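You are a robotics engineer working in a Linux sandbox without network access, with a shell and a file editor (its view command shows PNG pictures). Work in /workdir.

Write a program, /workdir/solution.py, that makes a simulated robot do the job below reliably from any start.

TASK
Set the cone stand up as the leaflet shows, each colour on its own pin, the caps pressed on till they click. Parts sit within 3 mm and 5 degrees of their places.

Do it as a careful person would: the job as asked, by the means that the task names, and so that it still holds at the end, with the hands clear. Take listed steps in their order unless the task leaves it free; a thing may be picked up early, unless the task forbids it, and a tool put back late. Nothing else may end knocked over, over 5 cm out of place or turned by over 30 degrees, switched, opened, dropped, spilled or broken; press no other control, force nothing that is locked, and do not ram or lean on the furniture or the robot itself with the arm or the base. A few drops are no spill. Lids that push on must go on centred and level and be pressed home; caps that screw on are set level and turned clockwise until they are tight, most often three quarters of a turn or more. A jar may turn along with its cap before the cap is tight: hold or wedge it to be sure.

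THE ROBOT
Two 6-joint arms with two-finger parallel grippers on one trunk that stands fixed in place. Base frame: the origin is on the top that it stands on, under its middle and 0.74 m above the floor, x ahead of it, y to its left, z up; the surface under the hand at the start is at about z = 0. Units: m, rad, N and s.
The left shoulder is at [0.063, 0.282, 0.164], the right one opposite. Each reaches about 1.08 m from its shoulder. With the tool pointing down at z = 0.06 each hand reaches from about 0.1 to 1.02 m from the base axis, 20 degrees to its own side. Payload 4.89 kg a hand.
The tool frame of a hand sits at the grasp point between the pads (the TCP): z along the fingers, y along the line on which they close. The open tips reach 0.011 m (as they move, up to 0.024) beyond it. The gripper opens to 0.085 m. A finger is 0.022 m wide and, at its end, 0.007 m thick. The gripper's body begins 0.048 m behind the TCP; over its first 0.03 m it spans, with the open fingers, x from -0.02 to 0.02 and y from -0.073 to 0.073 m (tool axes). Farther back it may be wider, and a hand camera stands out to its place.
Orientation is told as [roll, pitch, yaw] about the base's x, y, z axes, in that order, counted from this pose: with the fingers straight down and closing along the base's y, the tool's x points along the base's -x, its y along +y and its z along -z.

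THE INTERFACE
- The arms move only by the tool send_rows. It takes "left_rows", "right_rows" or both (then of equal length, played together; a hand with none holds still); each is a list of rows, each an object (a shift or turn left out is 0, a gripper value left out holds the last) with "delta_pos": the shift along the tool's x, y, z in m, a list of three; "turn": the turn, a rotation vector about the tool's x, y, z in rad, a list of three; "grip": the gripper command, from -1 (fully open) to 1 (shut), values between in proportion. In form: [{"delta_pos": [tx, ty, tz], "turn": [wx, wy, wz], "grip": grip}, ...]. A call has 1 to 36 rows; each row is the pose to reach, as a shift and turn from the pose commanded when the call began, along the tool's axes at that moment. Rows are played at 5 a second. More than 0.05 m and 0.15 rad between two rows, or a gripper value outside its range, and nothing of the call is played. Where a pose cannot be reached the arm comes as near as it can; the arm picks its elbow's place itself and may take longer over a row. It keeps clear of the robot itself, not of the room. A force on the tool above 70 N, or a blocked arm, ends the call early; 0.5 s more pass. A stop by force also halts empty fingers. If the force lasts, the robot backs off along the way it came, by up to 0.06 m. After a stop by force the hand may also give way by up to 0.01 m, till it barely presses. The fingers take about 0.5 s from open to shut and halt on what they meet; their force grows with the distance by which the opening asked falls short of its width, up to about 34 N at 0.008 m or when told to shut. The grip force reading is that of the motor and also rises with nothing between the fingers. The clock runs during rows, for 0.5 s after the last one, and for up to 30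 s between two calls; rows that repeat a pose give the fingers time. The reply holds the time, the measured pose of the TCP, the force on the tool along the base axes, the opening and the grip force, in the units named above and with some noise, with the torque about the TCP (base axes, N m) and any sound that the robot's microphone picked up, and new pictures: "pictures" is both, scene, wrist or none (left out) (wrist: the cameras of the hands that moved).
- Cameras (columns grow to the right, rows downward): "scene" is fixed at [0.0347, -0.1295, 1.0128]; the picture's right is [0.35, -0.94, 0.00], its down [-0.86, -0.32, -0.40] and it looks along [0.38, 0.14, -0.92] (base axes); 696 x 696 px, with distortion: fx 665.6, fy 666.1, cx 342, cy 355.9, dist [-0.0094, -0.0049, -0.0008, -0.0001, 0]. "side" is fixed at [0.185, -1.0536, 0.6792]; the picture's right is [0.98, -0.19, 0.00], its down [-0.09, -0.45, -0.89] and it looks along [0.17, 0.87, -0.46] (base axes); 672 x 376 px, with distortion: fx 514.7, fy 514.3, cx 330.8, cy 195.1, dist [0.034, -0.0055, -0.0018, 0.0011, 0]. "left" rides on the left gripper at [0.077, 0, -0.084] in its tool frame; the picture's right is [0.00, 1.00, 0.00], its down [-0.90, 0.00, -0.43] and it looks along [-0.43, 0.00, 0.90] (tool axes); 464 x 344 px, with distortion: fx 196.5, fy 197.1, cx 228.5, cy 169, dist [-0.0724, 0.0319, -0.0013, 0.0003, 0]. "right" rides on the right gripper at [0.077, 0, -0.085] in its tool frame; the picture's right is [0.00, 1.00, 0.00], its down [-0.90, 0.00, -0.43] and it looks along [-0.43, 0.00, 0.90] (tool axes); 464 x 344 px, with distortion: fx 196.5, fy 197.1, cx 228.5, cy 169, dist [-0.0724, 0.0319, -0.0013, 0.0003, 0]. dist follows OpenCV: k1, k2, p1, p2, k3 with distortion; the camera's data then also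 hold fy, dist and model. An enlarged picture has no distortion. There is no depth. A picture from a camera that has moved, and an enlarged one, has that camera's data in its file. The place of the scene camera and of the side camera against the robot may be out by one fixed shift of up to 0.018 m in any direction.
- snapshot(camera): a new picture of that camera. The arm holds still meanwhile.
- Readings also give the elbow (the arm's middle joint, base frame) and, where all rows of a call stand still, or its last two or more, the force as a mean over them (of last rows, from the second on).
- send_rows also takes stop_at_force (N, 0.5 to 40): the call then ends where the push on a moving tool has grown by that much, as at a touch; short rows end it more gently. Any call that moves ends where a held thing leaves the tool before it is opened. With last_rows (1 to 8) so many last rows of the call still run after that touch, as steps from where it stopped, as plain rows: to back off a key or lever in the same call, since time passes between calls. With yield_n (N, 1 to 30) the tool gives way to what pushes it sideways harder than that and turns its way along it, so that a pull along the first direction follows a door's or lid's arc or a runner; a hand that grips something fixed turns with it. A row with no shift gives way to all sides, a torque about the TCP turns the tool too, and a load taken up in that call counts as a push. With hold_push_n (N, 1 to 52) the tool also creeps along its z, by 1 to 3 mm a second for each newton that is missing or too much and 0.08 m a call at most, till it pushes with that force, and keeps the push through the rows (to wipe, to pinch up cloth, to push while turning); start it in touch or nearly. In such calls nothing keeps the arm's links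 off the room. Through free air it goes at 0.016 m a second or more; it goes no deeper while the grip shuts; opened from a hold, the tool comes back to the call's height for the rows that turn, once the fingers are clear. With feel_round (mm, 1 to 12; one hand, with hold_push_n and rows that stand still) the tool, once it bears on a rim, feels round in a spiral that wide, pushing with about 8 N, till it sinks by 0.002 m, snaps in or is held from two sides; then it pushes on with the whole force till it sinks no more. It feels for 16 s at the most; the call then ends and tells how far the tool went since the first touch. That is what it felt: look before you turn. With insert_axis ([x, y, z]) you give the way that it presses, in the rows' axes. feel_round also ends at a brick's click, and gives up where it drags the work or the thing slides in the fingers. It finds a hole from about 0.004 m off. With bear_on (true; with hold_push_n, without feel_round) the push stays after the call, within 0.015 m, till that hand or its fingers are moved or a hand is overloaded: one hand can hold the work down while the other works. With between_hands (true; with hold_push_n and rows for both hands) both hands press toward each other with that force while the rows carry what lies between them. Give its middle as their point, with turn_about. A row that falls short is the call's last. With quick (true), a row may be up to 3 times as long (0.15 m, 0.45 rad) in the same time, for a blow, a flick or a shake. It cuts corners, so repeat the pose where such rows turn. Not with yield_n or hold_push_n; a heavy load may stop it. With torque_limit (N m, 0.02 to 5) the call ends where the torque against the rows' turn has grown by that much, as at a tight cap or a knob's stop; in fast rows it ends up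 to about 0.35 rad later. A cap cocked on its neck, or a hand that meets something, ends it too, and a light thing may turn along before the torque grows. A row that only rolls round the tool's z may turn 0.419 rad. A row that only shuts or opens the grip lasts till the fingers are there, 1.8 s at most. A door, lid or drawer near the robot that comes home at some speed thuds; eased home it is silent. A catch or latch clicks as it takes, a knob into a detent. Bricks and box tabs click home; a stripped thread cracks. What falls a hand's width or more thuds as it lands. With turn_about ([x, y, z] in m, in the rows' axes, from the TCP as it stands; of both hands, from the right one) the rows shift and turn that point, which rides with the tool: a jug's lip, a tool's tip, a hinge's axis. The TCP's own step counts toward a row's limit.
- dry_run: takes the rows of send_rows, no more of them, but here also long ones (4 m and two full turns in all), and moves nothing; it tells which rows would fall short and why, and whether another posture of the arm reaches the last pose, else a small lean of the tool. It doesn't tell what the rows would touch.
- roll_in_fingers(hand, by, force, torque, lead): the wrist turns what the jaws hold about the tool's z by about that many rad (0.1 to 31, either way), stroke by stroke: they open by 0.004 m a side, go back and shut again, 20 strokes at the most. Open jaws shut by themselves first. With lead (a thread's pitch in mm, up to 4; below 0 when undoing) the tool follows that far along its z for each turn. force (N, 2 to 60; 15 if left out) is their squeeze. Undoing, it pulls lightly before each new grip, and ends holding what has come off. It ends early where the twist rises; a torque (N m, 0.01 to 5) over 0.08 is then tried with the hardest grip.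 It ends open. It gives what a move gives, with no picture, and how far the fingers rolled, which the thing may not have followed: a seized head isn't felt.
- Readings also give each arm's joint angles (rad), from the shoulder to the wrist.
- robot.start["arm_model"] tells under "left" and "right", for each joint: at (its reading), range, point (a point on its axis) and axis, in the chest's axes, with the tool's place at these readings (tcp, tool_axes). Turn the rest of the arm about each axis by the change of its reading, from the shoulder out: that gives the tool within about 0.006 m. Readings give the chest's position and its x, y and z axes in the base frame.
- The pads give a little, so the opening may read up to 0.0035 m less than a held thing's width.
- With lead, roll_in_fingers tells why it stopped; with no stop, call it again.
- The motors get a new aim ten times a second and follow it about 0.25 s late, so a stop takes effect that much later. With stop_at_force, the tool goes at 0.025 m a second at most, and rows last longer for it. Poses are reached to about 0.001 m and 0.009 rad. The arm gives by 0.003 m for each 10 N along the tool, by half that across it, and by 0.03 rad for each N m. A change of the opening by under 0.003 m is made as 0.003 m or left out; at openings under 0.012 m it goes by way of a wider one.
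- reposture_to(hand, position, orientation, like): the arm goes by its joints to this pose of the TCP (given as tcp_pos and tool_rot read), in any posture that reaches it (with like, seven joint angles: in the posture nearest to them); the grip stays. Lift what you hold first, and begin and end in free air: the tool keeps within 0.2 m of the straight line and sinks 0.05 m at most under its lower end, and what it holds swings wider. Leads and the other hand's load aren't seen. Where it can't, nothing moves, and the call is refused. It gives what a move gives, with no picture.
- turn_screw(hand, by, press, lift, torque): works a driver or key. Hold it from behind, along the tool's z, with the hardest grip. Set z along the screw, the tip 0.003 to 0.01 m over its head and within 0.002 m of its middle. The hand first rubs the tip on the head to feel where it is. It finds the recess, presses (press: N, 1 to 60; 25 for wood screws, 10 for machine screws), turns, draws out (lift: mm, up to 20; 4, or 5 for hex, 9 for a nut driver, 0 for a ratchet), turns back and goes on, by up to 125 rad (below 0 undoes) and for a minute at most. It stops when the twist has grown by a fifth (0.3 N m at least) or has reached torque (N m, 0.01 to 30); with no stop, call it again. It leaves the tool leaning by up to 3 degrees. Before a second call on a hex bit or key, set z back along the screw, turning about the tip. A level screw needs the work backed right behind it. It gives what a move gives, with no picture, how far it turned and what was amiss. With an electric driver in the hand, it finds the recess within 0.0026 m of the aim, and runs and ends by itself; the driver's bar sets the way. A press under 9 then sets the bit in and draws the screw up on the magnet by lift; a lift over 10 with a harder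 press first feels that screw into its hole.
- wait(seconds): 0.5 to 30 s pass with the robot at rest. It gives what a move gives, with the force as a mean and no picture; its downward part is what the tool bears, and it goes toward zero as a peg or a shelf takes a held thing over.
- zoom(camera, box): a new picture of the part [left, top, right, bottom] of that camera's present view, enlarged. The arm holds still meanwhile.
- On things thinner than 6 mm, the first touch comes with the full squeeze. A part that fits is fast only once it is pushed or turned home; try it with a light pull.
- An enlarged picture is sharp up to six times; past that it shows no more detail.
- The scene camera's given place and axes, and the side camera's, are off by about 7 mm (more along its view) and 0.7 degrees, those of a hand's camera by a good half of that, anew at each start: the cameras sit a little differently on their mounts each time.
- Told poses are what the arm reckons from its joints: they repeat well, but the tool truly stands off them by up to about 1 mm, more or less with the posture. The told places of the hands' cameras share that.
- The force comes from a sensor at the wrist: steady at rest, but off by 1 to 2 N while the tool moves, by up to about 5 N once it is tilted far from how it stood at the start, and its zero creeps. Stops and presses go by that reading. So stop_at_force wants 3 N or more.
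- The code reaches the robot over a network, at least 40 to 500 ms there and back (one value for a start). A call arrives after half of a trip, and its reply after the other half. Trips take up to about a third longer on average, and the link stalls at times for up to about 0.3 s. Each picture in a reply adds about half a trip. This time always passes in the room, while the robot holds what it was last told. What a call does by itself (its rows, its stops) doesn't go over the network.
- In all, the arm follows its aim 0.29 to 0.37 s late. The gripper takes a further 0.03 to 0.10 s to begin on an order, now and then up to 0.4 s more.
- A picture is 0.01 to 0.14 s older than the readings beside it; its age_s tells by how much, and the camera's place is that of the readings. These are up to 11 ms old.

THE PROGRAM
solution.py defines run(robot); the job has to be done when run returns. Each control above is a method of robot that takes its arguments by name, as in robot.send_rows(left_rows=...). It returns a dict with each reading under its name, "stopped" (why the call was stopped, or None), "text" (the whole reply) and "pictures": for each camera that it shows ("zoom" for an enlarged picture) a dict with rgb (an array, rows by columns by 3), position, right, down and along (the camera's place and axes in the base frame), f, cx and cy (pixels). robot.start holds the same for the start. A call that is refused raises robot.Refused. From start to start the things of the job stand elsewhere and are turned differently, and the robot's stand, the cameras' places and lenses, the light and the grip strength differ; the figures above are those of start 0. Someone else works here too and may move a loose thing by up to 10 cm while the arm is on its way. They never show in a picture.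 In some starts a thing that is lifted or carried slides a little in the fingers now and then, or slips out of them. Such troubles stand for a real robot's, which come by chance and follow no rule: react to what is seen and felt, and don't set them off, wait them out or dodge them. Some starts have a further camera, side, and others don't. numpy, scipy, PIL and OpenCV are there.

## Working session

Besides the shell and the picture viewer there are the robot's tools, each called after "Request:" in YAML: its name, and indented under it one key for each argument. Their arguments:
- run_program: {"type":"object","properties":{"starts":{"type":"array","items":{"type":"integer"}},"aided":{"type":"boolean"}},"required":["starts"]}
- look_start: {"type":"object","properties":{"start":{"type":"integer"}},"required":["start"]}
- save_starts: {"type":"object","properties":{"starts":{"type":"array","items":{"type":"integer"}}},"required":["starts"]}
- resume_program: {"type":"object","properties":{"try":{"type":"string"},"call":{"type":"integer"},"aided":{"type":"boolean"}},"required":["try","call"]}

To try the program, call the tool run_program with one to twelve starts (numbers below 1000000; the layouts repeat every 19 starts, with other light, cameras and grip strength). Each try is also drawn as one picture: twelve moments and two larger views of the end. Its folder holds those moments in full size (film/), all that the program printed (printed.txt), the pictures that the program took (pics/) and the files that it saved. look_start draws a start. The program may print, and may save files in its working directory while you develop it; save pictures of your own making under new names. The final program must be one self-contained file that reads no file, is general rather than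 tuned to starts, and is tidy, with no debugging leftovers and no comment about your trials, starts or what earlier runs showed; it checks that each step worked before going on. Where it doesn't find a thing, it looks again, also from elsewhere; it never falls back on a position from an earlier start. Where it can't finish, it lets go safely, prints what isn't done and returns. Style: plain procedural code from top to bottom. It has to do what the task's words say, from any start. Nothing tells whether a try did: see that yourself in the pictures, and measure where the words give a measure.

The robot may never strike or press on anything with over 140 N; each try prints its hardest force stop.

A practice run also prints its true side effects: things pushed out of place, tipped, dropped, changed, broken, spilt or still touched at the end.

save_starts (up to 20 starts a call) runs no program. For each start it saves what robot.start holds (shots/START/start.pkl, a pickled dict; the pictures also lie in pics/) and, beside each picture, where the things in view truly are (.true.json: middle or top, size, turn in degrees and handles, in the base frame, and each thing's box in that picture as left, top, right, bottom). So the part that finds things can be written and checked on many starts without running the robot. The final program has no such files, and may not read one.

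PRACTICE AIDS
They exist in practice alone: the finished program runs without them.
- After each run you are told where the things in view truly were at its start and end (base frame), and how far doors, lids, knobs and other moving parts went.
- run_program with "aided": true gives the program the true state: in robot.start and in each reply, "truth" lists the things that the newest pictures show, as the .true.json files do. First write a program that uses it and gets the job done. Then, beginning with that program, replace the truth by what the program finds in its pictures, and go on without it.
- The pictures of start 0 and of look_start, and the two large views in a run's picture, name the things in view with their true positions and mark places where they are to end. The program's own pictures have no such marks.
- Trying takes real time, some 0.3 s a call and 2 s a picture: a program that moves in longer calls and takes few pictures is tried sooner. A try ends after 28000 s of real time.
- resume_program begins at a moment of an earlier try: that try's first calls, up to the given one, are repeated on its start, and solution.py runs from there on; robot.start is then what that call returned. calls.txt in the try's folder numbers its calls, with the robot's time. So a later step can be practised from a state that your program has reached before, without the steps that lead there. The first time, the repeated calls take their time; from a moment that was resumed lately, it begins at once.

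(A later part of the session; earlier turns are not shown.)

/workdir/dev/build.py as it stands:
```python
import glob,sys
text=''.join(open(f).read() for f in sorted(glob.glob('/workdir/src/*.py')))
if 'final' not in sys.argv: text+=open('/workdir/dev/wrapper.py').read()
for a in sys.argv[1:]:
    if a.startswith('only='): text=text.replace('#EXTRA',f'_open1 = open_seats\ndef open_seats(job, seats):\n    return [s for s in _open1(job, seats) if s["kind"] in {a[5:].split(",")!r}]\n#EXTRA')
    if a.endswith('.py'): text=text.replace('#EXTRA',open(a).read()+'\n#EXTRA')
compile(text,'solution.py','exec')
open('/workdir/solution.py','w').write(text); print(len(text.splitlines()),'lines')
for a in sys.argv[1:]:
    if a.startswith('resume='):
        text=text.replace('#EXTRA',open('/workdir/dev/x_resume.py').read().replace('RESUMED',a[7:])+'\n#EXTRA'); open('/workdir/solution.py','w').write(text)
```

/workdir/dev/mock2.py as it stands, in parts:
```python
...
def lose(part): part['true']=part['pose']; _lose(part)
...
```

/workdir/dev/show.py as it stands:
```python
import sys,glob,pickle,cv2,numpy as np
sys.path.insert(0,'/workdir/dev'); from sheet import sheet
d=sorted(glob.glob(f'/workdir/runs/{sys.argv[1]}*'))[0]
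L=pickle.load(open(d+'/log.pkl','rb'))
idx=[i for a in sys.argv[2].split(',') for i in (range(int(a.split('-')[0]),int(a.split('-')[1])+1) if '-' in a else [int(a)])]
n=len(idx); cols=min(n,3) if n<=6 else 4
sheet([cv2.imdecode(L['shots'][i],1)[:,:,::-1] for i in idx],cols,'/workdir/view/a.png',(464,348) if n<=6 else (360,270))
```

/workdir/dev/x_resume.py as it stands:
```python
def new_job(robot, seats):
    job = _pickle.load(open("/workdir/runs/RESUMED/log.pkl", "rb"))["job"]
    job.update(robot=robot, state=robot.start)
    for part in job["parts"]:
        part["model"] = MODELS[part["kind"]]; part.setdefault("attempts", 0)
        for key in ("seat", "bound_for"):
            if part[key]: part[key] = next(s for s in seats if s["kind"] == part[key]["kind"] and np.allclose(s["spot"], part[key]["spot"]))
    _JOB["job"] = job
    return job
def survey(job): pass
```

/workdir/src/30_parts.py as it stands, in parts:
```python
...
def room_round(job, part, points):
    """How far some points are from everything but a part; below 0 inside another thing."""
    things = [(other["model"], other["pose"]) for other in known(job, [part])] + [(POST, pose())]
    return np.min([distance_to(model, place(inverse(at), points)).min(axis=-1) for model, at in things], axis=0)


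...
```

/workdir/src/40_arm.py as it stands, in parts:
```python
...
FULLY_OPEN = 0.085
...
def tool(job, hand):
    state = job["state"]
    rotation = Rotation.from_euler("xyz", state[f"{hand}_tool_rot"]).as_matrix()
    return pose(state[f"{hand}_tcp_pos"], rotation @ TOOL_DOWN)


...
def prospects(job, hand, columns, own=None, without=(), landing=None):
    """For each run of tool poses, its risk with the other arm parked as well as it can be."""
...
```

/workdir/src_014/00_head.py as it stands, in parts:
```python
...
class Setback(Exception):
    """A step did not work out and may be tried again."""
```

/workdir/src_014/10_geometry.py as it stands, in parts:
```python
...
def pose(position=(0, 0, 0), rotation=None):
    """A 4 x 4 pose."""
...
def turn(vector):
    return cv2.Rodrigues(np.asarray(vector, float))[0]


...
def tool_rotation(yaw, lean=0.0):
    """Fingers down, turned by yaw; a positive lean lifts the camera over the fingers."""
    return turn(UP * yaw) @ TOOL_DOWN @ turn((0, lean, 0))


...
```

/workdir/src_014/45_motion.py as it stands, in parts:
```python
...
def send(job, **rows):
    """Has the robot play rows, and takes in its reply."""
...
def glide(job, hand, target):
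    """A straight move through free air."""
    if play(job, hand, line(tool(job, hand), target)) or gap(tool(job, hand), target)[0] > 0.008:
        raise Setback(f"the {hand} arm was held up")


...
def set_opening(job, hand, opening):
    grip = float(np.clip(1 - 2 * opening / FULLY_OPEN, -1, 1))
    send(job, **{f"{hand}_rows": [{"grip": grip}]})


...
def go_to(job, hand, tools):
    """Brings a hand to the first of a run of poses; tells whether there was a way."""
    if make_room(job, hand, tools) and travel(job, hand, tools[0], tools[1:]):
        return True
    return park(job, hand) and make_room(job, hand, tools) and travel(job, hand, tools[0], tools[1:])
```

```bash
cd /workdir && sed -n 84,95p runs/023_start75/dev.log | cut -c1-150; sed -n 155,185p runs/023_start75/dev.log | cut -c1-150; python3 dev/show.py 023_start75 119-122,196-199
```

```text
[369|692]   plans [455.5 -72.4  58.1] ['1.21 right 11 True']
[374|726]   m#69 cone 0.50/13 [-0.2  0.8  0.1] [  0   0 -88] 
[375|728]   LOSE red cone [455.5 -72.4  58.1]
[375|728] SETBACK in pick the red cone is not where it was
[382|735]   search #70 red cone [458.2 -74.9  56.9] up 0.95
[389|766]   search #72 red cone [456.  -74.5  59.9] up 0.96
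[389|766]   plans [456.  -74.5  59.9] ['1.56 right 17 True']
[394|800]   m#75 cone 0.29/13 [-1.8 -1.9 -0. ] [ 0  0 -1] 
[395|802]   LOSE red cone [456.  -74.5  59.9]
[395|802] SETBACK in pick the red cone is not where it was
[403|813]   search #76 red cone [457.8 -71.   51.2] up 1.00
[410|838]   search #78 red cone None
[861|2111] SETBACK in relocate the red cone is not to be seen
[870|2125]   search #238 red cone [458.5 -70.2  51.3] up 1.00
[877|2148]   search #240 red cone [457.1 -75.   59.9] up 0.95
[877|2148]   plans [457.1 -75.   59.9] ['1.46 right 27 True']
[882|2181]   m#243 cone 0.52/13 [-0.3  0.3 -0.3] [ 0  0 10] 
[883|2183]   LOSE red cone [457.1 -75.   59.9]
[883|2183] SETBACK in pick the red cone is not where it was
[891|2195]   search #244 red cone [456.4 -76.4  57.7] up 0.97
[898|2223]   search #246 red cone [456.6 -74.9  56.9] up 0.94
[898|2223]   DRAG red cone [456.6 -74.9  56.9] ['-4.1 left lean 6 [-52. -30.   0.]']
[905|2277]   LOSE red cone [456.6 -74.9  56.9]
[916|2294]   search #249 red cone [ 430.2 -131.3   25. ] up -0.10
[923|2308]   search #251 red cone [ 430.1 -131.    25. ] up -0.10
[923|2308]   plans [ 430.1 -131.    25. ] ['2.54 left 21 True']
[932|2352]   m#254 cone 0.87/1 [ 0.1 -0.6 -0.2] [ 0  0 -2] 
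[935|2356]   m#255 cone 0.83/1 [0.1 0.  0. ] [ 0  0 -1] 
[940|2363]   m#256 cone* 0.89/1 [ 0.4 -0.4  0.9] [ 0 10  0] 
[945|2371]   m#257 cone* 0.85/1 [-0.8  0.1  0.4] [ 0 -1  0] 
[952|2376]   m#258 base 0.92/1 [ 0.2 -1.9 -0. ] [0 0 7] 
[953|2376]   m#260 cone* 0.86/1 [-0.5 -0.5  0.3] [ 0 -1  0] 
[959|2385]   down 21.4 stop=False F=[-0.8, -0.7, -1.3] B[-81.9 -17.4 149.9]
[965|2394]   down 10.1 stop=False F=[-0.4, -1.0, -2.3] B[-82.4 -18.2 140.2]
[967|2403]   down 112.0 stop=False F=[-0.5, -0.3, -1.5] B[-82.4 -18.5  27.8]
[968|2406]   down 14.6 stop=True F=[-1.2, -0.5, -0.3] B[-82.6 -18.1  21.7]
[971|2408]   m#261 cone 0.85/1 [-0.6  0.8 -0.5] [-4  1  0] B[-82.9 -18.5  21.7]
[972|2408]   m#262 base 0.89/1 [-0.2  1.1 -0.6] [ 0  0 -8] 
[972|2408] FILL cone teal [  0. -18.] real 2442s
[972|2408]   plans [182.5 186.9  51.1] ['0.81 left 20 True']
[979|2418]   m#263 cone 0.88/1 [ 0.2 -0.4 -0.2] [ 0 -1 -1] 
[982|2422]   m#264 cone 0.87/1 [-0.  -0.2 -0.1] [0 0 1] 
[987|2429]   m#265 cone* 0.79/5 [-0.  -0.3 -0.7] [ 6 -2  2] 
```

View /workdir/view/a.png

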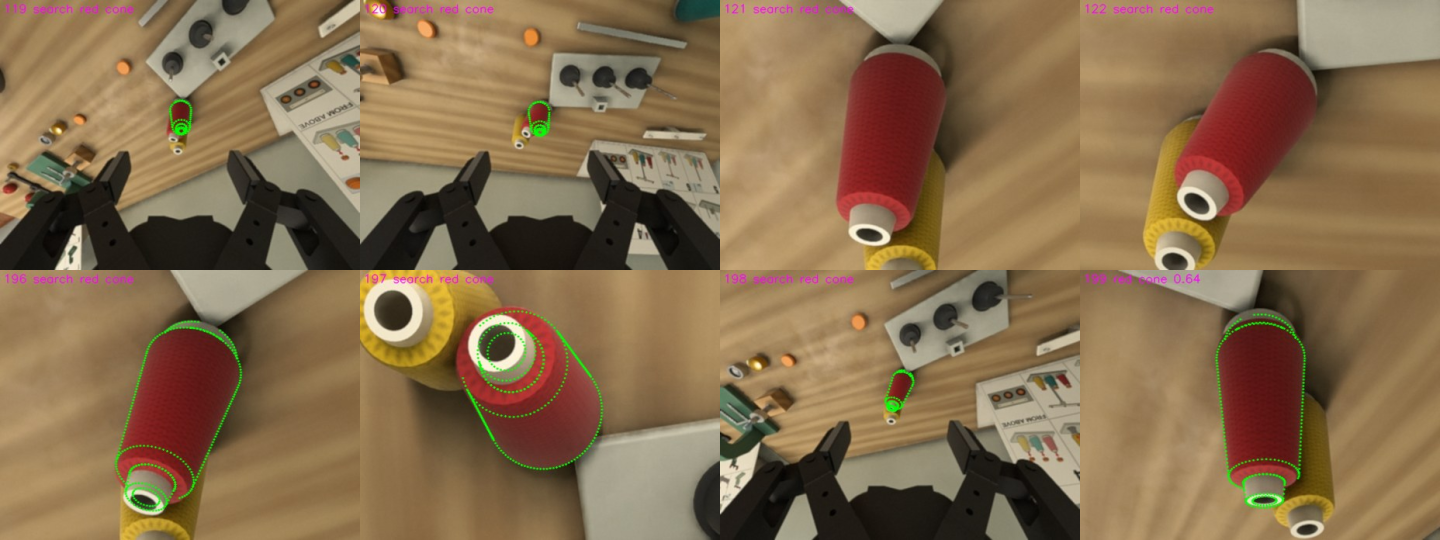

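```bash
cd /workdir && cat > dev/tumble.py <<'EOF'
_pick2 = pick; _T = {}
def pick(job, part, seat):
    _pick2(job, part, seat)
    if part["kind"] == "guide" and part["hand"] and not _T:
        _T[0] = 1; hand = part["hand"]; rng = np.random.default_rng(int(job["lenses"]["left"]["f"] * 1e4))
        for _ in range(300):
            at = pose((rng.uniform(0.25, 0.5), rng.uniform(-0.3, 0.3), 0.16), tool_rotation(rng.uniform(0, 7)) @ turn((rng.uniform(0.9, 1.3), 0, 0)))
            if prospects(job, hand, at[None, None])[0] < 0.6 and room_round(job, part, at[None, :3, 3] * (1, 1, 0.05)) > 0.08 and go_to(job, hand, [at]): break
        set_opening(job, hand, FULLY_OPEN); lose(part)
        glide(job, hand, tool(job, hand) @ pose((0, 0, -0.05))); send(job, **{hand + "_rows": [{}] * 5})
        raise Setback("test drop")
EOF
python3 dev/build.py only=mast,guide dev/tumble.py
```

```text
2100 lines
```

Request:
run_program:
  starts: [71,74,75,64,65,66]

```text
start 71: the program ran to its end; ended at 1180 s after 508 calls; force stops 0; side effects: none; picture: runs/025_start71/film.png
truly, at the start (base frame, m): stand base middle [0.565, -0.083, 0.073], turned 168.0 degrees; cone holder middle [0.286, 0.155, 0.021], turned 87.0 degrees; red thread cone middle [0.231, -0.248, 0.057], turned 51.0 degrees; cone holder middle [0.404, 0.265, 0.021], turned 154.0 degrees; teal thread cone middle [0.382, -0.177, 0.057], turned -93.0 degrees; cone holder middle [0.302, 0.012, 0.021], turned 15.0 degrees; yellow thread cone middle [0.405, -0.288, 0.057], turned -40.0 degrees; square mast middle [0.216, -0.027, 0.006], turned 55.0 degrees; thread guide middle [0.423, 0.111, 0.022], turned 56.0 degrees; cone cap middle [0.288, -0.073, 0.007], turned 2.0 degrees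; cone cap middle [0.56, -0.278, 0.007], turned -162.0 degrees; cone cap middle [0.279, 0.08, 0.007], turned 135.0 degrees; leaflet middle [0.619, 0.303, 0.133], turned -91.0 degrees; press spindle middle [0.398, -0.55, 0.069], turned -90.0 degrees
truly, at the end (base frame, m): stand base middle [0.565, -0.083, 0.073], turned 168.0 degrees; cone holder middle [0.276, 0.165, 0.021], turned 91.0 degrees; red thread cone middle [0.231, -0.248, 0.057], turned 51.0 degrees; cone holder middle [0.404, 0.276, 0.021], turned 148.0 degrees; teal thread cone middle [0.382, -0.177, 0.057], turned -93.0 degrees; cone holder middle [0.302, 0.012, 0.021], turned 15.0 degrees; yellow thread cone middle [0.405, -0.288, 0.057], turned -40.0 degrees; square mast middle [0.555, -0.126, 0.143], turned -12.0 degrees; thread guide middle [0.555, -0.126, 0.265], turned 168.0 degrees; cone cap middle [0.288, -0.073, 0.007], turned 2.0 degrees; cone cap middle [0.56, -0.278, 0.007], turned -162.0 degrees; cone cap middle [0.279, 0.08, 0.007], turned 135.0 degrees; press spindle middle [0.398, -0.55, 0.069], turned -90.0 degrees; leaflet middle [0.619, 0.303, 0.133], turned -91.0 degrees
test drop; trying again
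the guide is not to be seen; trying again
the base had to be looked for; trying again
The cone stand is set up.

start 74: the program ran to its end; ended at 441 s after 266 calls; force stops 0; side effects: none; picture: runs/025_start74/film.png
truly, at the start (base frame, m): stand base middle [0.359, -0.018, 0.073], turned -90.0 degrees; cone holder middle [0.369, 0.32, 0.021], turned 11.0 degrees; red thread cone middle [0.173, -0.044, 0.057], turned -14.0 degrees; cone holder middle [0.295, 0.157, 0.021], turned -88.0 degrees; teal thread cone middle [0.281, -0.405, 0.057], turned -76.0 degrees; cone holder middle [0.512, -0.109, 0.021], turned -99.0 degrees; yellow thread cone middle [0.535, -0.206, 0.057], turned 110.0 degrees; square mast middle [0.244, -0.03, 0.006], turned 55.0 degrees; thread guide middle [0.48, 0.219, 0.022], turned -73.0 degrees; cone cap middle [0.218, 0.159, 0.007], turned -95.0 degrees; cone cap middle [0.187, -0.218, 0.007], turned -52.0 degrees; cone cap middle [0.334, -0.302, 0.007], turned -166.0 degrees; leaflet middle [0.635, 0.26, 0.133], turned -90.0 degrees
truly, at the end (base frame, m): stand base middle [0.359, -0.018, 0.073], turned -90.0 degrees; cone holder middle [0.369, 0.32, 0.021], turned 11.0 degrees; red thread cone middle [0.173, -0.044, 0.057], turned -14.0 degrees; cone holder middle [0.295, 0.157, 0.021], turned -88.0 degrees; teal thread cone middle [0.281, -0.405, 0.057], turned -76.0 degrees; cone holder middle [0.512, -0.109, 0.021], turned -99.0 degrees; yellow thread cone middle [0.536, -0.205, 0.057], turned 111.0 degrees; square mast middle [0.403, -0.019, 0.143], turned 90.0 degrees; thread guide middle [0.403, -0.019, 0.265], turned 90.0 degrees; cone cap middle [0.218, 0.159, 0.007], turned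 -95.0 degrees; cone cap middle [0.187, -0.218, 0.007], turned -52.0 degrees; cone cap middle [0.334, -0.302, 0.007], turned -166.0 degrees; press spindle middle [0.398, -0.55, 0.069], turned -90.0 degrees; leaflet middle [0.635, 0.26, 0.133], turned -90.0 degrees
the mast has slid in the fingers; trying again
test drop; trying again
the base had to be looked for; trying again
The cone stand is set up.

start 75: the program ran to its end; ended at 369 s after 263 calls; force stops 0; side effects: none; picture: runs/025_start75/film.png
truly, at the start (base frame, m): stand base middle [0.357, 0.071, 0.073], turned -83.0 degrees; cone holder middle [0.235, 0.353, 0.021], turned -21.0 degrees; red thread cone middle [0.461, -0.216, 0.057], turned 43.0 degrees; cone holder middle [0.338, 0.372, 0.021], turned -104.0 degrees; teal thread cone middle [0.182, 0.187, 0.057], turned 106.0 degrees; cone holder middle [0.397, 0.29, 0.021], turned -72.0 degrees; yellow thread cone middle [0.496, -0.102, 0.057], turned -67.0 degrees; square mast middle [0.249, 0.103, 0.006], turned 59.0 degrees; thread guide middle [0.467, 0.357, 0.022], turned -84.0 degrees; cone cap middle [0.288, -0.114, 0.007], turned 139.0 degrees; cone cap middle [0.112, 0.079, 0.007], turned -83.0 degrees; cone cap middle [0.308, -0.331, 0.007], turned -97.0 degrees; leaflet middle [0.633, 0.344, 0.133], turned -90.0 degrees; press spindle middle [0.398, -0.45, 0.069], turned -90.0 degrees; punch die middle [0.288, -0.405, 0.015], turned -90.0 degrees
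truly, at the end (base frame, m): stand base middle [0.357, 0.071, 0.073], turned -83.0 degrees; cone holder middle [0.235, 0.353, 0.021], turned -21.0 degrees; red thread cone middle [0.461, -0.216, 0.057], turned 43.0 degrees; cone holder middle [0.338, 0.372, 0.021], turned -104.0 degrees; teal thread cone middle [0.182, 0.187, 0.057], turned 106.0 degrees; cone holder middle [0.397, 0.29, 0.021], turned -72.0 degrees; yellow thread cone middle [0.496, -0.102, 0.057], turned -67.0 degrees; square mast middle [0.401, 0.076, 0.143], turned -83.0 degrees; thread guide middle [0.401, 0.076, 0.265], turned 97.0 degrees; cone cap middle [0.288, -0.114, 0.007], turned 139.0 degrees; cone cap middle [0.112, 0.079, 0.007], turned -83.0 degrees; cone cap middle [0.308, -0.331, 0.007], turned -97.0 degrees; press spindle middle [0.398, -0.45, 0.069], turned -90.0 degrees; leaflet middle [0.633, 0.344, 0.133], turned -90.0 degrees
the guide is not where it was; trying again
test drop; trying again
The cone stand is set up.

start 64: the program ran to its end; ended at 458 s after 245 calls; force stops 0; side effects: none; picture: runs/025_start64/film.png
truly, at the start (base frame, m): stand base middle [0.4, -0.046, 0.073], turned -104.0 degrees; cone holder middle [0.237, 0.25, 0.021], turned 102.0 degrees; red thread cone middle [0.452, -0.33, 0.057], turned -8.0 degrees; cone holder middle [0.39, 0.259, 0.021], turned 152.0 degrees; teal thread cone middle [0.119, -0.221, 0.057], turned 96.0 degrees; cone holder middle [0.141, -0.016, 0.021], turned -80.0 degrees; yellow thread cone middle [0.489, -0.238, 0.057], turned 168.0 degrees; square mast middle [0.246, -0.029, 0.006], turned 61.0 degrees; thread guide middle [0.478, 0.215, 0.022], turned -90.0 degrees; cone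 cap middle [0.45, -0.419, 0.007], turned 20.0 degrees; cone cap middle [0.609, -0.101, 0.007], turned 180.0 degrees; cone cap middle [0.267, -0.259, 0.007], turned 69.0 degrees; leaflet middle [0.613, 0.319, 0.133], turned -89.0 degrees; press spindle middle [0.398, -0.55, 0.069], turned -90.0 degrees; punch die middle [0.288, -0.505, 0.015], turned -90.0 degrees
truly, at the end (base frame, m): stand base middle [0.4, -0.046, 0.073], turned -104.0 degrees; cone holder middle [0.237, 0.25, 0.021], turned 102.0 degrees; red thread cone middle [0.452, -0.33, 0.057], turned -8.0 degrees; cone holder middle [0.39, 0.259, 0.021], turned 152.0 degrees; teal thread cone middle [0.119, -0.221, 0.057], turned 96.0 degrees; cone holder middle [0.141, -0.016, 0.021], turned -80.0 degrees; yellow thread cone middle [0.489, -0.238, 0.057], turned 168.0 degrees; square mast middle [0.443, -0.056, 0.143], turned 76.0 degrees; thread guide middle [0.443, -0.056, 0.265], turned 76.0 degrees; cone cap middle [0.45, -0.419, 0.007], turned 20.0 degrees; cone cap middle [0.609, -0.101, 0.007], turned 180.0 degrees; cone cap middle [0.267, -0.259, 0.007], turned 69.0 degrees; leaflet middle [0.613, 0.319, 0.133], turned -89.0 degrees
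test drop; trying again
the base had to be looked for; trying again
The cone stand is set up.

start 65: the program ran to its end; ended at 336 s after 208 calls; force stops 0; side effects: none; picture: runs/025_start65/film.png
truly, at the start (base frame, m): stand base middle [0.353, 0.01, 0.073], turned -90.0 degrees; cone holder middle [0.474, 0.041, 0.021], turned 156.0 degrees; red thread cone middle [0.126, -0.051, 0.057], turned 112.0 degrees; cone holder middle [0.178, 0.264, 0.021], turned -63.0 degrees; teal thread cone middle [0.366, -0.337, 0.057], turned 12.0 degrees; cone holder middle [0.301, 0.26, 0.021], turned -104.0 degrees; yellow thread cone middle [0.324, -0.216, 0.057], turned -47.0 degrees; square mast middle [0.216, 0.082, 0.006], turned 68.0 degrees; thread guide middle [0.398, 0.292, 0.022], turned 65.0 degrees; cone cap middle [0.238, -0.14, 0.007], turned -140.0 degrees; cone cap middle [0.476, -0.126, 0.007], turned 7.0 degrees; cone cap middle [0.121, 0.154, 0.007], turned -172.0 degrees; leaflet middle [0.585, 0.31, 0.133], turned -90.0 degrees; press spindle middle [0.348, -0.5, 0.069], turned -90.0 degrees
truly, at the end (base frame, m): stand base middle [0.353, 0.01, 0.073], turned -90.0 degrees; cone holder middle [0.474, 0.041, 0.021], turned 156.0 degrees; red thread cone middle [0.126, -0.051, 0.057], turned 112.0 degrees; cone holder middle [0.178, 0.264, 0.021], turned -63.0 degrees; teal thread cone middle [0.366, -0.337, 0.057], turned 12.0 degrees; cone holder middle [0.301, 0.26, 0.021], turned -104.0 degrees; yellow thread cone middle [0.324, -0.216, 0.057], turned -47.0 degrees; square mast middle [0.397, 0.01, 0.143], turned -90.0 degrees; thread guide middle [0.397, 0.01, 0.265], turned 90.0 degrees; cone cap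 middle [0.238, -0.14, 0.007], turned -140.0 degrees; cone cap middle [0.476, -0.126, 0.007], turned 7.0 degrees; cone cap middle [0.121, 0.154, 0.007], turned -172.0 degrees; leaflet middle [0.585, 0.31, 0.133], turned -90.0 degrees; press spindle middle [0.348, -0.5, 0.069], turned -90.0 degrees
test drop; trying again
The cone stand is set up.

start 66: the program ran to its end; ended at 395 s after 269 calls; force stops 0; side effects: none; picture: runs/025_start66/film.png
truly, at the start (base frame, m): stand base middle [0.365, 0.07, 0.073], turned -83.0 degrees; cone holder middle [0.367, 0.289, 0.021], turned 150.0 degrees; red thread cone middle [0.165, -0.149, 0.057], turned 58.0 degrees; cone holder middle [0.337, 0.446, 0.021], turned 177.0 degrees; teal thread cone middle [0.188, 0.163, 0.057], turned -79.0 degrees; cone holder middle [0.543, 0.056, 0.021], turned -179.0 degrees; yellow thread cone middle [0.494, -0.15, 0.057], turned 137.0 degrees; square mast middle [0.259, 0.088, 0.006], turned 57.0 degrees; thread guide middle [0.459, 0.372, 0.022], turned -103.0 degrees; cone cap middle [0.271, -0.22, 0.007], turned -174.0 degrees; cone cap middle [0.075, -0.176, 0.007], turned 113.0 degrees; cone cap middle [0.447, -0.227, 0.007], turned 159.0 degrees; leaflet middle [0.614, 0.354, 0.133], turned -91.0 degrees; press spindle middle [0.398, -0.45, 0.069], turned -90.0 degrees
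truly, at the end (base frame, m): stand base middle [0.365, 0.07, 0.073], turned -83.0 degrees; cone holder middle [0.367, 0.289, 0.021], turned 150.0 degrees; red thread cone middle [0.165, -0.149, 0.057], turned 58.0 degrees; cone holder middle [0.337, 0.446, 0.021], turned 177.0 degrees; teal thread cone middle [0.188, 0.163, 0.057], turned -79.0 degrees; cone holder middle [0.543, 0.056, 0.021], turned -179.0 degrees; yellow thread cone middle [0.494, -0.15, 0.057], turned 137.0 degrees; square mast middle [0.409, 0.075, 0.143], turned 97.0 degrees; thread guide middle [0.409, 0.076, 0.265], turned 97.0 degrees; cone cap middle [0.271, -0.22, 0.007], turned -174.0 degrees; cone cap middle [0.075, -0.176, 0.007], turned 113.0 degrees; cone cap middle [0.447, -0.227, 0.007], turned 159.0 degrees; press spindle middle [0.398, -0.45, 0.069], turned -90.0 degrees; leaflet middle [0.614, 0.354, 0.133], turned -91.0 degrees; punch die middle [0.288, -0.405, 0.015], turned -90.0 degrees; press frame middle [0.408, -0.61, 0.073], turned -90.0 degrees
the mast slipped out of the left hand; trying again
test drop; trying again
the base had to be looked for; trying again
The cone stand is set up.
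```

```bash
cd /workdir && for d in runs/025*; do echo "== $d"; awk '/test drop|LOSE guide/{f=1} f' $d/dev.log | grep -E "search|plans|SET|m#.*guide|reply|down" | cut -d] -f2- | cut -c1-52 | tr '\n' ';' | cut -c1-900; echo; done
```

```text
== runs/025_start64
 SETBACK in advance test drop;   search #27 guide [262.4  69.1  12.7] up -0.00;   search #29 guide [261.9  69.7  12.8] up 0.00;   plans [261.9  69.7  12.8] ['3.40 left 35 True'];   m#32 guide 1.00/1 [-0.1 -0.1  0.2] [-1  0 -2] ;   m#33 guide 1.00/1 [0.2 0.3 0.2] [-1  0  0] ;   m#34 guide* 1.00/1 [-0.2  1.   1.2] [  0 -11   0];   m#35 guide* 1.00/1 [-0.2  0.9  0.9] [ 1 -7 -1] ;   m#38 guide* 0.82/1 [-0.5  1.   0.5] [-1 -9  2] ;   down 21.4 stop=False F=[0.8, 0.0, -1.6] B[ -0.2  ;   down 9.8 stop=False F=[0.9, 0.2, -2.4] B[ -0.8  4;   down 13.1 stop=False F=[0.9, 0.1, -1.7] B[ -0.9  ;   down 14.6 stop=True F=[1.2, -0.2, -0.2] B[ -0.6  ;   m#39 guide 0.03/13 [ 0.1 -0.1  2.6] [-4 -1  2] B[;   search #41 base [399.  -45.6  28.4] up 1.00; SETBACK in insert the base had to be looked for;   search #43 guide [442.4 -56.6 266.1] up 1.00;   search #45 guide [441.8 -56.  266.3] up 1.00;

== runs/025_start65
 SETBACK in advance test drop;   search #27 guide [396.2 291.4  23. ] up 1.00;   search #29 guide [396.7 292.   22.6] up 1.00;   plans [396.7 292.   22.6] ['0.62 left 0 True'];   m#32 guide 1.00/1 [-0.2 -0.2  0.1] [ 0  0 -1] ;   m#33 guide 1.00/1 [ 0.3 -0.2  0. ] [0 0 0] ;   m#34 guide* 0.99/1 [ 0.2 -0.2  0.1] [ 1 -3 -1] ;   m#35 guide* 0.97/1 [-0.3  0.1 -0.2] [0 5 1] ;   m#38 guide* 0.96/1 [-0.4  0.1  0.4] [ 0  0 -1] ;   down 21.0 stop=False F=[-0.7, 0.9, 0.1] B[  0.3  ;   down 10.5 stop=False F=[-0.9, 0.0, -0.5] B[ -0.1 ;   down 12.8 stop=False F=[-0.6, -0.2, -0.2] B[ -0.2;   down 14.8 stop=True F=[-1.1, 0.5, 1.0] B[ -0.1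  4;   m#39 guide 1.00/1 [0.2 0.  0.6] [ 0  0 -3] B[ -0.;

== runs/025_start66
 SETBACK in advance test drop;   search #34 guide [ 399.6 -186.3   12.5] up -0.00;   search #36 guide [ 398.7 -185.3   13. ] up -0.00;   plans [ 398.7 -185.3   13. ] ['3.02 right 35 True;   m#39 guide 0.94/1 [-0.1  0.2 -0.3] [0 0 0] ;   m#40 guide 0.96/1 [ 0.2 -0.3 -0.1] [ 1 -1  2] ;   m#41 guide* 0.92/1 [-0.  -0.1  0. ] [3 1 3] ;   m#42 guide* 0.91/1 [ 0.2 -0.6 -0.3] [ -5 -20   2];   m#45 guide* 0.91/1 [-0.6  0.5 -0.4] [ -1 -15   0];   down 21.4 stop=False F=[1.4, 1.2, -0.2] B[ -0.7  ;   down 9.2 stop=False F=[1.1, 1.2, -0.3] B[ -0.9  4;   down 13.7 stop=False F=[0.7, 1.2, -0.7] B[ -1.4  ;   down 15.0 stop=True F=[0.9, 1.0, 0.5] B[ -1.5  44;   m#46 guide 0.54/13 [ 1.3  0.2 -2. ] [ 0  1 -3] B[;   search #48 base [364.3  69.8  28.9] up 1.00; SETBACK in insert the base had to be looked for;   search #50 guide [407.1  92.2 267.2] up 0.98;   search #52 guide [409.3  75.  265.4] up 1.00;

== runs/025_start71
 SETBACK in advance test drop;   search #27 guide [325.7 195.   25.7] up 0.96;   search #29 guide None;   search #32 guide [311.  179.7  14.4] up -0.67;   search #36 guide None;   search #39 guide None;   search #43 guide None;   search #48 guide None;   search #52 guide None;   search #56 guide None;   search #60 guide None;   search #64 guide None; SETBACK in relocate the guide is not to be seen;   search #68 holder [275.2 164.6  20.2] up 1.00;   search #70 holder [275.4 165.4  20.6] up 1.00;   search #73 guide [318.3 196.9  12.8] up 0.00;   search #75 guide [313.8 181.1  11.5] up 0.00;   plans [313.8 181.1  11.5] [];   search #78 guide [322.3 188.7  14.3] up -0.67;   search #80 guide [321.6 188.7  14.3] up -0.67;   plans [321.6 188.7  14.3] [];   search #83 guide [365.9 150.9  12.4] up -0.00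;   search #85 guide [365.9 151.3  12.5] up -0.00;   plans [365.9 151.3  12.5] ['2.66 left 35 T

== runs/025_start74
 SETBACK in advance test drop;   search #45 guide [ 442.8 -288.7   12.8] up 0.00;   search #47 guide [ 442.6 -288.    13.3] up -0.00;   plans [ 442.6 -288.    13.3] ['2.96 right 35 True;   m#50 guide 1.00/1 [-0.1 -0.1 -0.2] [0 0 1] ;   m#51 guide 0.98/1 [ 0.1  0.5 -0.3] [0 0 0] ;   m#52 guide* 0.92/1 [-0.2  0.3 -0.1] [ 0 -5  0] ;   m#53 guide* 0.94/1 [0.3 0.2 0.9] [  0 -24   3] ;   m#56 guide* 0.91/1 [ 0.1 -0.3 -0.5] [  2 -11   0];   down 23.5 stop=False F=[-2.9, -3.8, 6.0] B[ -1.1 ;   down 9.4 stop=False F=[-2.8, -4.0, 5.3] B[ -0.7  ;   down 12.9 stop=False F=[-3.7, -3.6, 6.0] B[ -0.8 ;   down 14.9 stop=True F=[-3.2, -4.3, 7.6] B[ -0.2  ;   m#57 guide 0.53/13 [ 0.3  0.  -0.3] [ 0  1 -2] B[;   search #59 base [357.7 -18.3  28.7] up 1.00; SETBACK in insert the base had to be looked for;   search #61 guide [402.7 -18.1 266.1] up 1.00;   search #63 guide [401.9 -18.2 266.3] up 1.00;

== runs/025_start75
 SETBACK in pick the guide is not where it was;   search #27 guide [498.  278.8  22.7] up 1.00;   search #29 guide [497.4 278.8  23. ] up 1.00;   plans [497.4 278.8  23. ] ['1.07 right 0 True'];   m#32 guide 1.00/1 [0.4 0.1 0. ] [ 0  0 -2] ;   m#33 guide 1.00/1 [ 0.2  0.1 -0. ] [0 0 0] ;   reply None thud [0.2, 0.1, -0.6] [0.4979, 0.2785,; SETBACK in advance test drop;   search #34 guide [499.  278.3  22.8] up 1.00;   search #36 guide [498.8 278.2  23. ] up 1.00;   plans [498.8 278.2  23. ] ['1.33 right 0 True'];   m#39 guide 1.00/1 [ 0.5  0.8 -0.2] [ 0  0 -3] ;   m#40 guide 1.00/1 [-0.  -0.  -0.1] [ 0  0 -1] ;   m#41 guide* 0.90/1 [-0.3  0.2  0.2] [ 0 -2  0] ;   m#42 guide* 0.95/1 [ 0.6 -1.5  0.3] [ 0 -6 -1] ;   m#45 guide* 1.00/1 [-0.2  0.2 -0.1] [ 0 -2  0]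 ;   down 19.4 stop=False F=[0.2, 0.0, -0.3] B[ -0.7  ;   down 9.8 stop=False F=[0.1, 0.0, -0.5] B[ -0.2  4;   down 13.1 stop=False
```

```bash
cd /workdir && python3 dev/build.py && wc -l solution.py && cat src/00_head* src/10_geometry* src/20_shapes* src/30_parts*
```

```text
2085 lines
2085 solution.py
"""Assembles the cone stand as its leaflet shows: holders, cones, caps, mast, guide.

The hand cameras survey the table and are calibrated on the stand's base. Every part is
measured by matching the edges of its model, both before it is taken and again in the hand,
is lowered into place under a force limit, and is looked at once more after it is let go.
"""
import itertools

import cv2
import numpy as np
from scipy.linalg import block_diag
from scipy.spatial import cKDTree
from scipy.spatial.transform import Rotation

HANDS = ("left", "right")
OTHER = {"left": "right", "right": "left"}
SIDE = {"left": 1, "right": -1}


class Setback(Exception):
    """A step did not work out and may be tried again."""


# ---------------------------------------------------------------- geometry

UP = np.array([0.0, 0.0, 1.0])
TOOL_DOWN = np.diag([-1.0, 1.0, -1.0])
TWELVE_WAYS = np.arange(12) * np.pi / 6


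def pose(position=(0, 0, 0), rotation=None):
    """A 4 x 4 pose."""
    out = np.eye(4)
    out[:3, 3] = position
    if rotation is not None:
        out[:3, :3] = rotation
    return out


def turn(vector):
    return cv2.Rodrigues(np.asarray(vector, float))[0]


def turn_vector(rotation):
    return Rotation.from_matrix(rotation).as_rotvec()


def nudge(six):
    """The pose made of a shift and a rotation vector."""
    return pose(six[:3], turn(six[3:]))


def inverse(frame):
    return pose(-frame[:3, :3].T @ frame[:3, 3], frame[:3, :3].T)


def place(frame, points):
    """Points of a frame, told in its parent's axes."""
    return np.asarray(points, float) @ frame[:3, :3].T + frame[:3, 3]


def shifted(frame, shift):
    return pose(frame[:3, 3] + shift, frame[:3, :3])


def unit(vectors):
    return vectors / np.maximum(np.linalg.norm(vectors, axis=-1, keepdims=True), 1e-12)


def angle_between(first, second):
    return float(np.arccos(np.clip(unit(first) @ unit(second), -1, 1)))


def heading(vector):
    return float(np.arctan2(vector[1], vector[0]))


def wrap(angle, period=2 * np.pi):
    return (angle + period / 2) % period - period / 2


def flat_pose(x, y, yaw=0.0, z=0.0):
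    return pose((x, y, z), turn(UP * yaw))


def tool_rotation(yaw, lean=0.0):
    """Fingers down, turned by yaw; a positive lean lifts the camera over the fingers."""
    return turn(UP * yaw) @ TOOL_DOWN @ turn((0, lean, 0))


def aligning(source, target):
    """The shortest rotation that takes one direction to another."""
    axis = np.cross(source, target)
    if np.linalg.norm(axis) < 1e-9:
        axis = np.cross(source, np.roll(source, 1) + (0.1, 0.2, 0.3))
    return turn(unit(axis) * angle_between(source, target))


def between(first, second, share):
    spin = turn_vector(first[:3, :3].T @ second[:3, :3])
    return pose(first[:3, 3] + share * (second[:3, 3] - first[:3, 3]), first[:3, :3] @ turn(spin * share))


def gap(first, second):
    """Distance and angle between two poses."""
    return (float(np.linalg.norm(first[:3, 3] - second[:3, 3])),
            float(np.linalg.norm(turn_vector(first[:3, :3].T @ second[:3, :3]))))


# ---------------------------------------------------------------- shapes

def box(one, other, rounding=0.0):
    """A solid box between two corners, given in mm."""
    low, high = np.minimum(one, other) / 1000, np.maximum(one, other) / 1000
    return {"kind": "box", "centre": (low + high) / 2, "half": (high - low) / 2, "rounding": rounding / 1000,
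            "planes": np.vstack([np.c_[np.eye(3), high], np.c_[-np.eye(3), -low]]),
            "corners": np.array(list(itertools.product(*zip(low, high))))}


def lathe(profile, at=(0, 0)):
    """A convex solid of revolution from (radius, height) pairs, bottom to top, in mm."""
    profile, centre = np.array(profile) / 1000, np.r_[at, 0] / 1000
    angles = np.linspace(0, 2 * np.pi, 20, endpoint=False)
    planes = [[0, 0, -1, -profile[0, 1]], [0, 0, 1, profile[-1, 1]]]
    for (r0, z0), (r1, z1) in zip(profile, profile[1:]):
        outward, upward = unit(np.array([z1 - z0, r0 - r1]))
        normals = np.c_[outward * np.cos(angles), outward * np.sin(angles), np.full(20, upward)]
        planes.extend(np.c_[normals, normals @ centre + 0.987 * outward * r0 + upward * z0])
    corners = [centre + (r * np.cos(a), r * np.sin(a), z) for r, z in profile for a in angles]
    return {"kind": "lathe", "centre": centre, "profile": profile,
            "planes": np.array(planes), "corners": np.array(corners)}


def filler(shape):
    """A solid that takes up room but whose edges are not matched in pictures."""
    return dict(shape, kind="filler")


def hole(centre, radius, square=False, facing=1):
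    """The rim of a hole in a face that looks along z (facing 1) or against it (-1), in mm."""
    return {"kind": "hole", "centre": np.array(centre) / 1000, "radius": radius / 1000,
            "square": square, "facing": facing}


def spread(length, step):
    """Evenly spread shares of a length, clear of its ends."""
    count = int(np.clip(length / step, 3, 240))
    return (np.arange(count) + 0.5) / count


def ring(radius, step):
    angles = 2 * np.pi * spread(2 * np.pi * radius + 8 * step, step)
    return (np.c_[np.cos(angles), np.sin(angles), 0 * angles],
            np.c_[-np.sin(angles), np.cos(angles), 0 * angles])


def box_edges(shape, eye, step):
    """Outline of a box seen from eye; a sharp box also shows its inner edges."""
    half, rounding, axes = shape["half"], shape["rounding"], np.eye(3)
    for along, sign_a, sign_b in itertools.product(range(3), (-1, 1), (-1, 1)):
        a, b = (along + 1) % 3, (along + 2) % 3
        seen = int(sign_a * eye[a] > half[a] - rounding) + int(sign_b * eye[b] > half[b] - rounding)
        if seen == 0 or (seen == 2 and rounding):
            continue
        corner = sign_a * (half[a] - rounding) * axes[a] + sign_b * (half[b] - rounding) * axes[b]
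        outward = unit(np.cross(axes[along], eye - corner))
        outward = outward * np.sign(outward @ (sign_a * axes[a] + sign_b * axes[b]))
        length = 2 * (half[along] - 1.5 * rounding)
        points = corner + rounding * outward + np.outer((spread(length, step) - 0.5) * length, axes[along])
        yield points, np.tile(axes[along], (len(points), 1))


def lathe_edges(shape, eye, step):
    """Rims and flanks of a solid of revolution seen from eye."""
    profile = shape["profile"]
    slopes = np.diff(profile, axis=0)
    normals = np.vstack([[0, -1], unit(np.c_[slopes[:, 1], -slopes[:, 0]]), [0, 1]])
    for index, (radius, height) in enumerate(profile):
        outward, tangents = ring(radius, step)
        points = radius * outward + height * UP
        seen = [np.sum((n[0] * outward + n[1] * UP) * (eye - points), axis=1) > 0
                for n in normals[index:index + 2]]
        keep = (seen[0] | seen[1]) if normals[index] @ normals[index + 1] < 0.92 else (seen[0] ^ seen[1])
        yield points[keep], tangents[keep]
    for (r0, z0), (r1, z1), (outward, upward) in zip(profile, profile[1:], normals[1:]):
        cosine = (r0 * outward - upward * (eye[2] - z0)) / (outward * np.hypot(*eye[:2]) + 1e-12)
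        if abs(cosine) < 1:
            for angle in heading(eye) + np.arccos(cosine) * np.array([-1, 1]):
                side = np.array([np.cos(angle), np.sin(angle), 0])
                start, end = r0 * side + z0 * UP, r1 * side + z1 * UP
                shares = spread(np.linalg.norm(end - start), step)
                yield start + np.outer(shares, end - start), np.tile(unit(end - start), (len(shares), 1))


def hole_edges(shape, eye, step):
    radius = shape["radius"]
    if eye[2] * shape["facing"] < 0.25 * np.linalg.norm(eye):
        return
    if not shape["square"]:
        outward, tangents = ring(radius, step)
        yield radius * outward, tangents
        return
    shares = (spread(4 * radius, step) - 0.5) * 1.5 * radius
    for outward in np.array([(1, 0, 0), (0, 1, 0), (-1, 0, 0), (0, -1, 0)], float):
        tangent = np.cross(UP, outward)
        yield radius * outward + np.outer(shares, tangent), np.tile(tangent, (len(shares), 1))


EDGE_MAKERS = {"box": box_edges, "lathe": lathe_edges, "hole": hole_edges, "filler": lambda *_: ()}


def solids(model):
    return [shape for shape in model if shape["kind"] != "hole"]


def corners_of(model):
    return np.vstack([shape["corners"] for shape in solids(model)])


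def distance_to(model, points):
    """A lower bound on how far points are from a model, in its frame; below 0 inside it."""
    return np.min([(points @ shape["planes"][:, :3].T - shape["planes"][:, 3]).max(axis=-1)
                   for shape in solids(model)], axis=0)


def hidden_by(model, eye, points, margin):
    """Which points lie behind a model, grown by margin, as seen from eye (all in its frame)."""
    hidden = np.zeros(len(points), bool)
    for shape in solids(model):
        normals, offsets = shape["planes"][:, :3], shape["planes"][:, 3] + margin
        rate = (points - eye) @ normals.T
        meet = (offsets - normals @ eye) / np.where(np.abs(rate) < 1e-12, 1e-12, rate)
        hidden |= np.where(rate < 0, meet, 0).max(axis=1).clip(0) < np.where(rate >= 0, meet, 1).min(axis=1).clip(None, 1)
    return hidden


def model_edges(model, eye, step):
    """Points and tangents of the edges that a model shows to eye."""
    points, tangents = [np.zeros((0, 3))], [np.zeros((0, 3))]
    for shape in model:
        found = list(EDGE_MAKERS[shape["kind"]](shape, eye - shape["centre"], step))
        if found:
            own = np.vstack([edge[0] for edge in found]) + shape["centre"]
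            others = [other for other in model if other is not shape and other["kind"] != "filler"]
            keep = ~hidden_by(others, eye, own, -0.0003)
            points.append(own[keep])
            tangents.append(np.vstack([edge[1] for edge in found])[keep])
    return np.vstack(points), np.vstack(tangents)


# ---------------------------------------------------------------- the parts

PINS = [(-82, -18), (0, -18), (82, -18)]
SOCKET = (0, 44)
PLATE_TOP = 0.018
CONE_ORDER = ("red", "teal", "yellow")

# Each part's z is up once assembled, with the origin in the middle of its underside.
MODELS = {
    "base": [box((-125, -65, 0), (125, 65, 18), 4), box((-13, 31, 13), (13, 57, 58), 1.1),
             hole(SOCKET + (57.8,), 6.37, square=True)]
            + [lathe([(3, 18), (3, 142.5), (1.35, 146)], pin) for pin in PINS],
    "leaflet": [box((-210, 0, 0), (210, 1, 301), 0.4), filler(box((-210, 1, 0), (210, 60, 301))),
                filler(box((-210, 60, 30), (210, 170, 160)))],
    "holder": [lathe([(25, 0), (25, 4)]), lathe([(20.5, 4), (16, 37.8), (14, 41)]),
               hole((0, 0, 41), 3.5), hole((0, 0, 0), 4.5, facing=-1)],
    "cone": [lathe([(24.5, 0), (23.5, 9)]), lathe([(26.3, 9), (29.3, 13.3), (20.4, 98), (12, 102.3)]),
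             lathe([(12, 102.3), (10.5, 113.2)]), hole((0, 0, 113.2), 6.85), hole((0, 0, 0), 21, facing=-1)],
    "cap": [lathe([(16, 0), (16, 10), (13, 13.6)]), hole((0, 0, 0), 4.2, facing=-1)],
    "mast": [box((-6, -6, 0), (6, 6, 250), 1.1)],
    "guide": [box((-95, -12.5, 25.2), (95, 12.5, 30.8), 1.4), box((-12.6, -12.6, 0), (12.6, 12.6, 27), 1.3),
              hole((0, 0, 0.2), 6.37, square=True, facing=-1)]
             + [filler(box((x - 6, -1.5, 30), (x + 6, 1.5, 43))) for x in (-82, 0, 82)],
}
MIDDLES = {kind: np.array(middle) / 1000 for kind, middle in {
    "base": (0, 0, 29), "leaflet": (0, 30, 150.5), "holder": (0, 0, 20.5), "cone": (0, 0, 51.2),
    "cap": (0, 0, 6.8), "mast": (0, 0, 125), "guide": (0, 0, 23)}.items()}

# Spheres (x, y, z, radius in mm) that enclose a part while it is carried.
LOAD_SPHERES = {
    "holder": [(0, 0, 8, 27), (0, 0, 26, 22)],
    "cone": [(0, 0, 15, 32), (0, 0, 45, 30), (0, 0, 75, 27), (0, 0, 97, 22)],
    "cap": [(0, 0, 6, 18)],
    "mast": [(0, 0, z, 11) for z in np.linspace(5, 245, 17)],
    "guide": [(x, 0, 30, 17) for x in np.linspace(-86, 86, 11)] + [(0, 0, 10, 21)],
}


def symmetries(kind):
    """Poses in a part's frame that leave it looking the same."""
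    count = {"mast": 4, "guide": 2}.get(kind, 24)
    spins = [flat_pose(0, 0, 2 * np.pi * index / count) for index in range(count)]
    if kind == "mast":
        spins += [pose((0, 0, 0.25), turn((np.pi, 0, 0))) @ spin for spin in spins]
    return spins


def resting(kind, rotation):
    """The pose of a part that rests on the table, turned so, with its middle over the origin."""
    middle = rotation @ MIDDLES[kind]
    return pose((-middle[0], -middle[1], -(corners_of(MODELS[kind]) @ rotation[2]).min()), rotation)


def lying(kind, degrees, axis=(0, 1, 0)):
    return resting(kind, turn(np.radians(degrees) * np.array(axis)))


# The ways in which each part can rest, the usual one first.
RESTS = {
    "base": [pose()],
    "leaflet": [pose((0, -0.0965, 0), turn((-np.radians(30), 0, 0)))],
    "holder": [lying("holder", 0), lying("holder", 180), lying("holder", 105)],
    "cone": [lying("cone", 0), lying("cone", 96)],
    "cap": [lying("cap", 0), lying("cap", 180), lying("cap", 90)],
    "mast": [lying("mast", 90)],
    "guide": [lying("guide", 0), lying("guide", 90, (1, 0, 0)), lying("guide", 17),
              lying("guide", 132, (1, 0, 0))],
}

# The robot's own camera post.
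POST = [lathe([(58, 0), (58, 90)], (-10, 0)), box((-110, -30, 85), (74, 30, 118)),
        box((-70, -25, 110), (12, 25, 220)), box((-110, -25, 220), (-15, 25, 400)),
        box((-220, -25, 400), (-55, 25, 720)), box((-230, -80, 700), (-20, 80, 900))]


def new_part(kind, colour):
    return {"kind": kind, "colour": colour, "model": MODELS[kind], "pose": None, "last_seen": None,
            "sought": False, "hand": None, "grip": None, "width": None, "direct": False, "bound_for": None,
            "seat": None, "pressed": False, "attempts": 0}


def name_of(part):
    return f"{part['colour']} cone" if part["kind"] == "cone" else part["kind"]


def middle_of(part, at=None):
    return place(part["pose"] if at is None else at, MIDDLES[part["kind"]])


def known(job, without=()):
    """Everything whose place is known."""
    return [part for part in job["parts"] if part["pose"] is not None and all(part is not p for p in without)]


def outline(part, at):
    """Points along the edges that a part shows from above."""
    eye = place(inverse(at), middle_of(part, at) + UP)
    return place(at, model_edges(part["model"], eye, 0.01)[0])


def room_round(job, part, points):
    """How far some points are from everything but a part; below 0 inside another thing."""
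    things = [(other["model"], other["pose"]) for other in known(job, [part])] + [(POST, pose())]
    return np.min([distance_to(model, place(inverse(at), points)).min(axis=-1) for model, at in things], axis=0)


def load_of(job, hand):
    return next((part for part in job["parts"] if part["hand"] == hand), None)


def lose(part):
    """Notes that a part is no longer where it was."""
    part.update(last_seen=middle_of(part), hand=None, seat=None, pose=None, pressed=False, sought=False)


def riders(job, part, at):
    """The parts that are fitted to a part, each with where it would be if that part were at a pose."""
    return [(other, at @ inverse(part["pose"]) @ other["pose"])
            for other in known(job) if other["seat"] and part is job["base"]]


def set_pose(job, part, at):
    """Notes where a part is; what is fitted to it goes along."""
    for other, moved in riders(job, part, at):
        other["pose"] = moved
    if part["hand"]:
        part["grip"] = inverse(tool(job, part["hand"])) @ at
    part["pose"] = at
```

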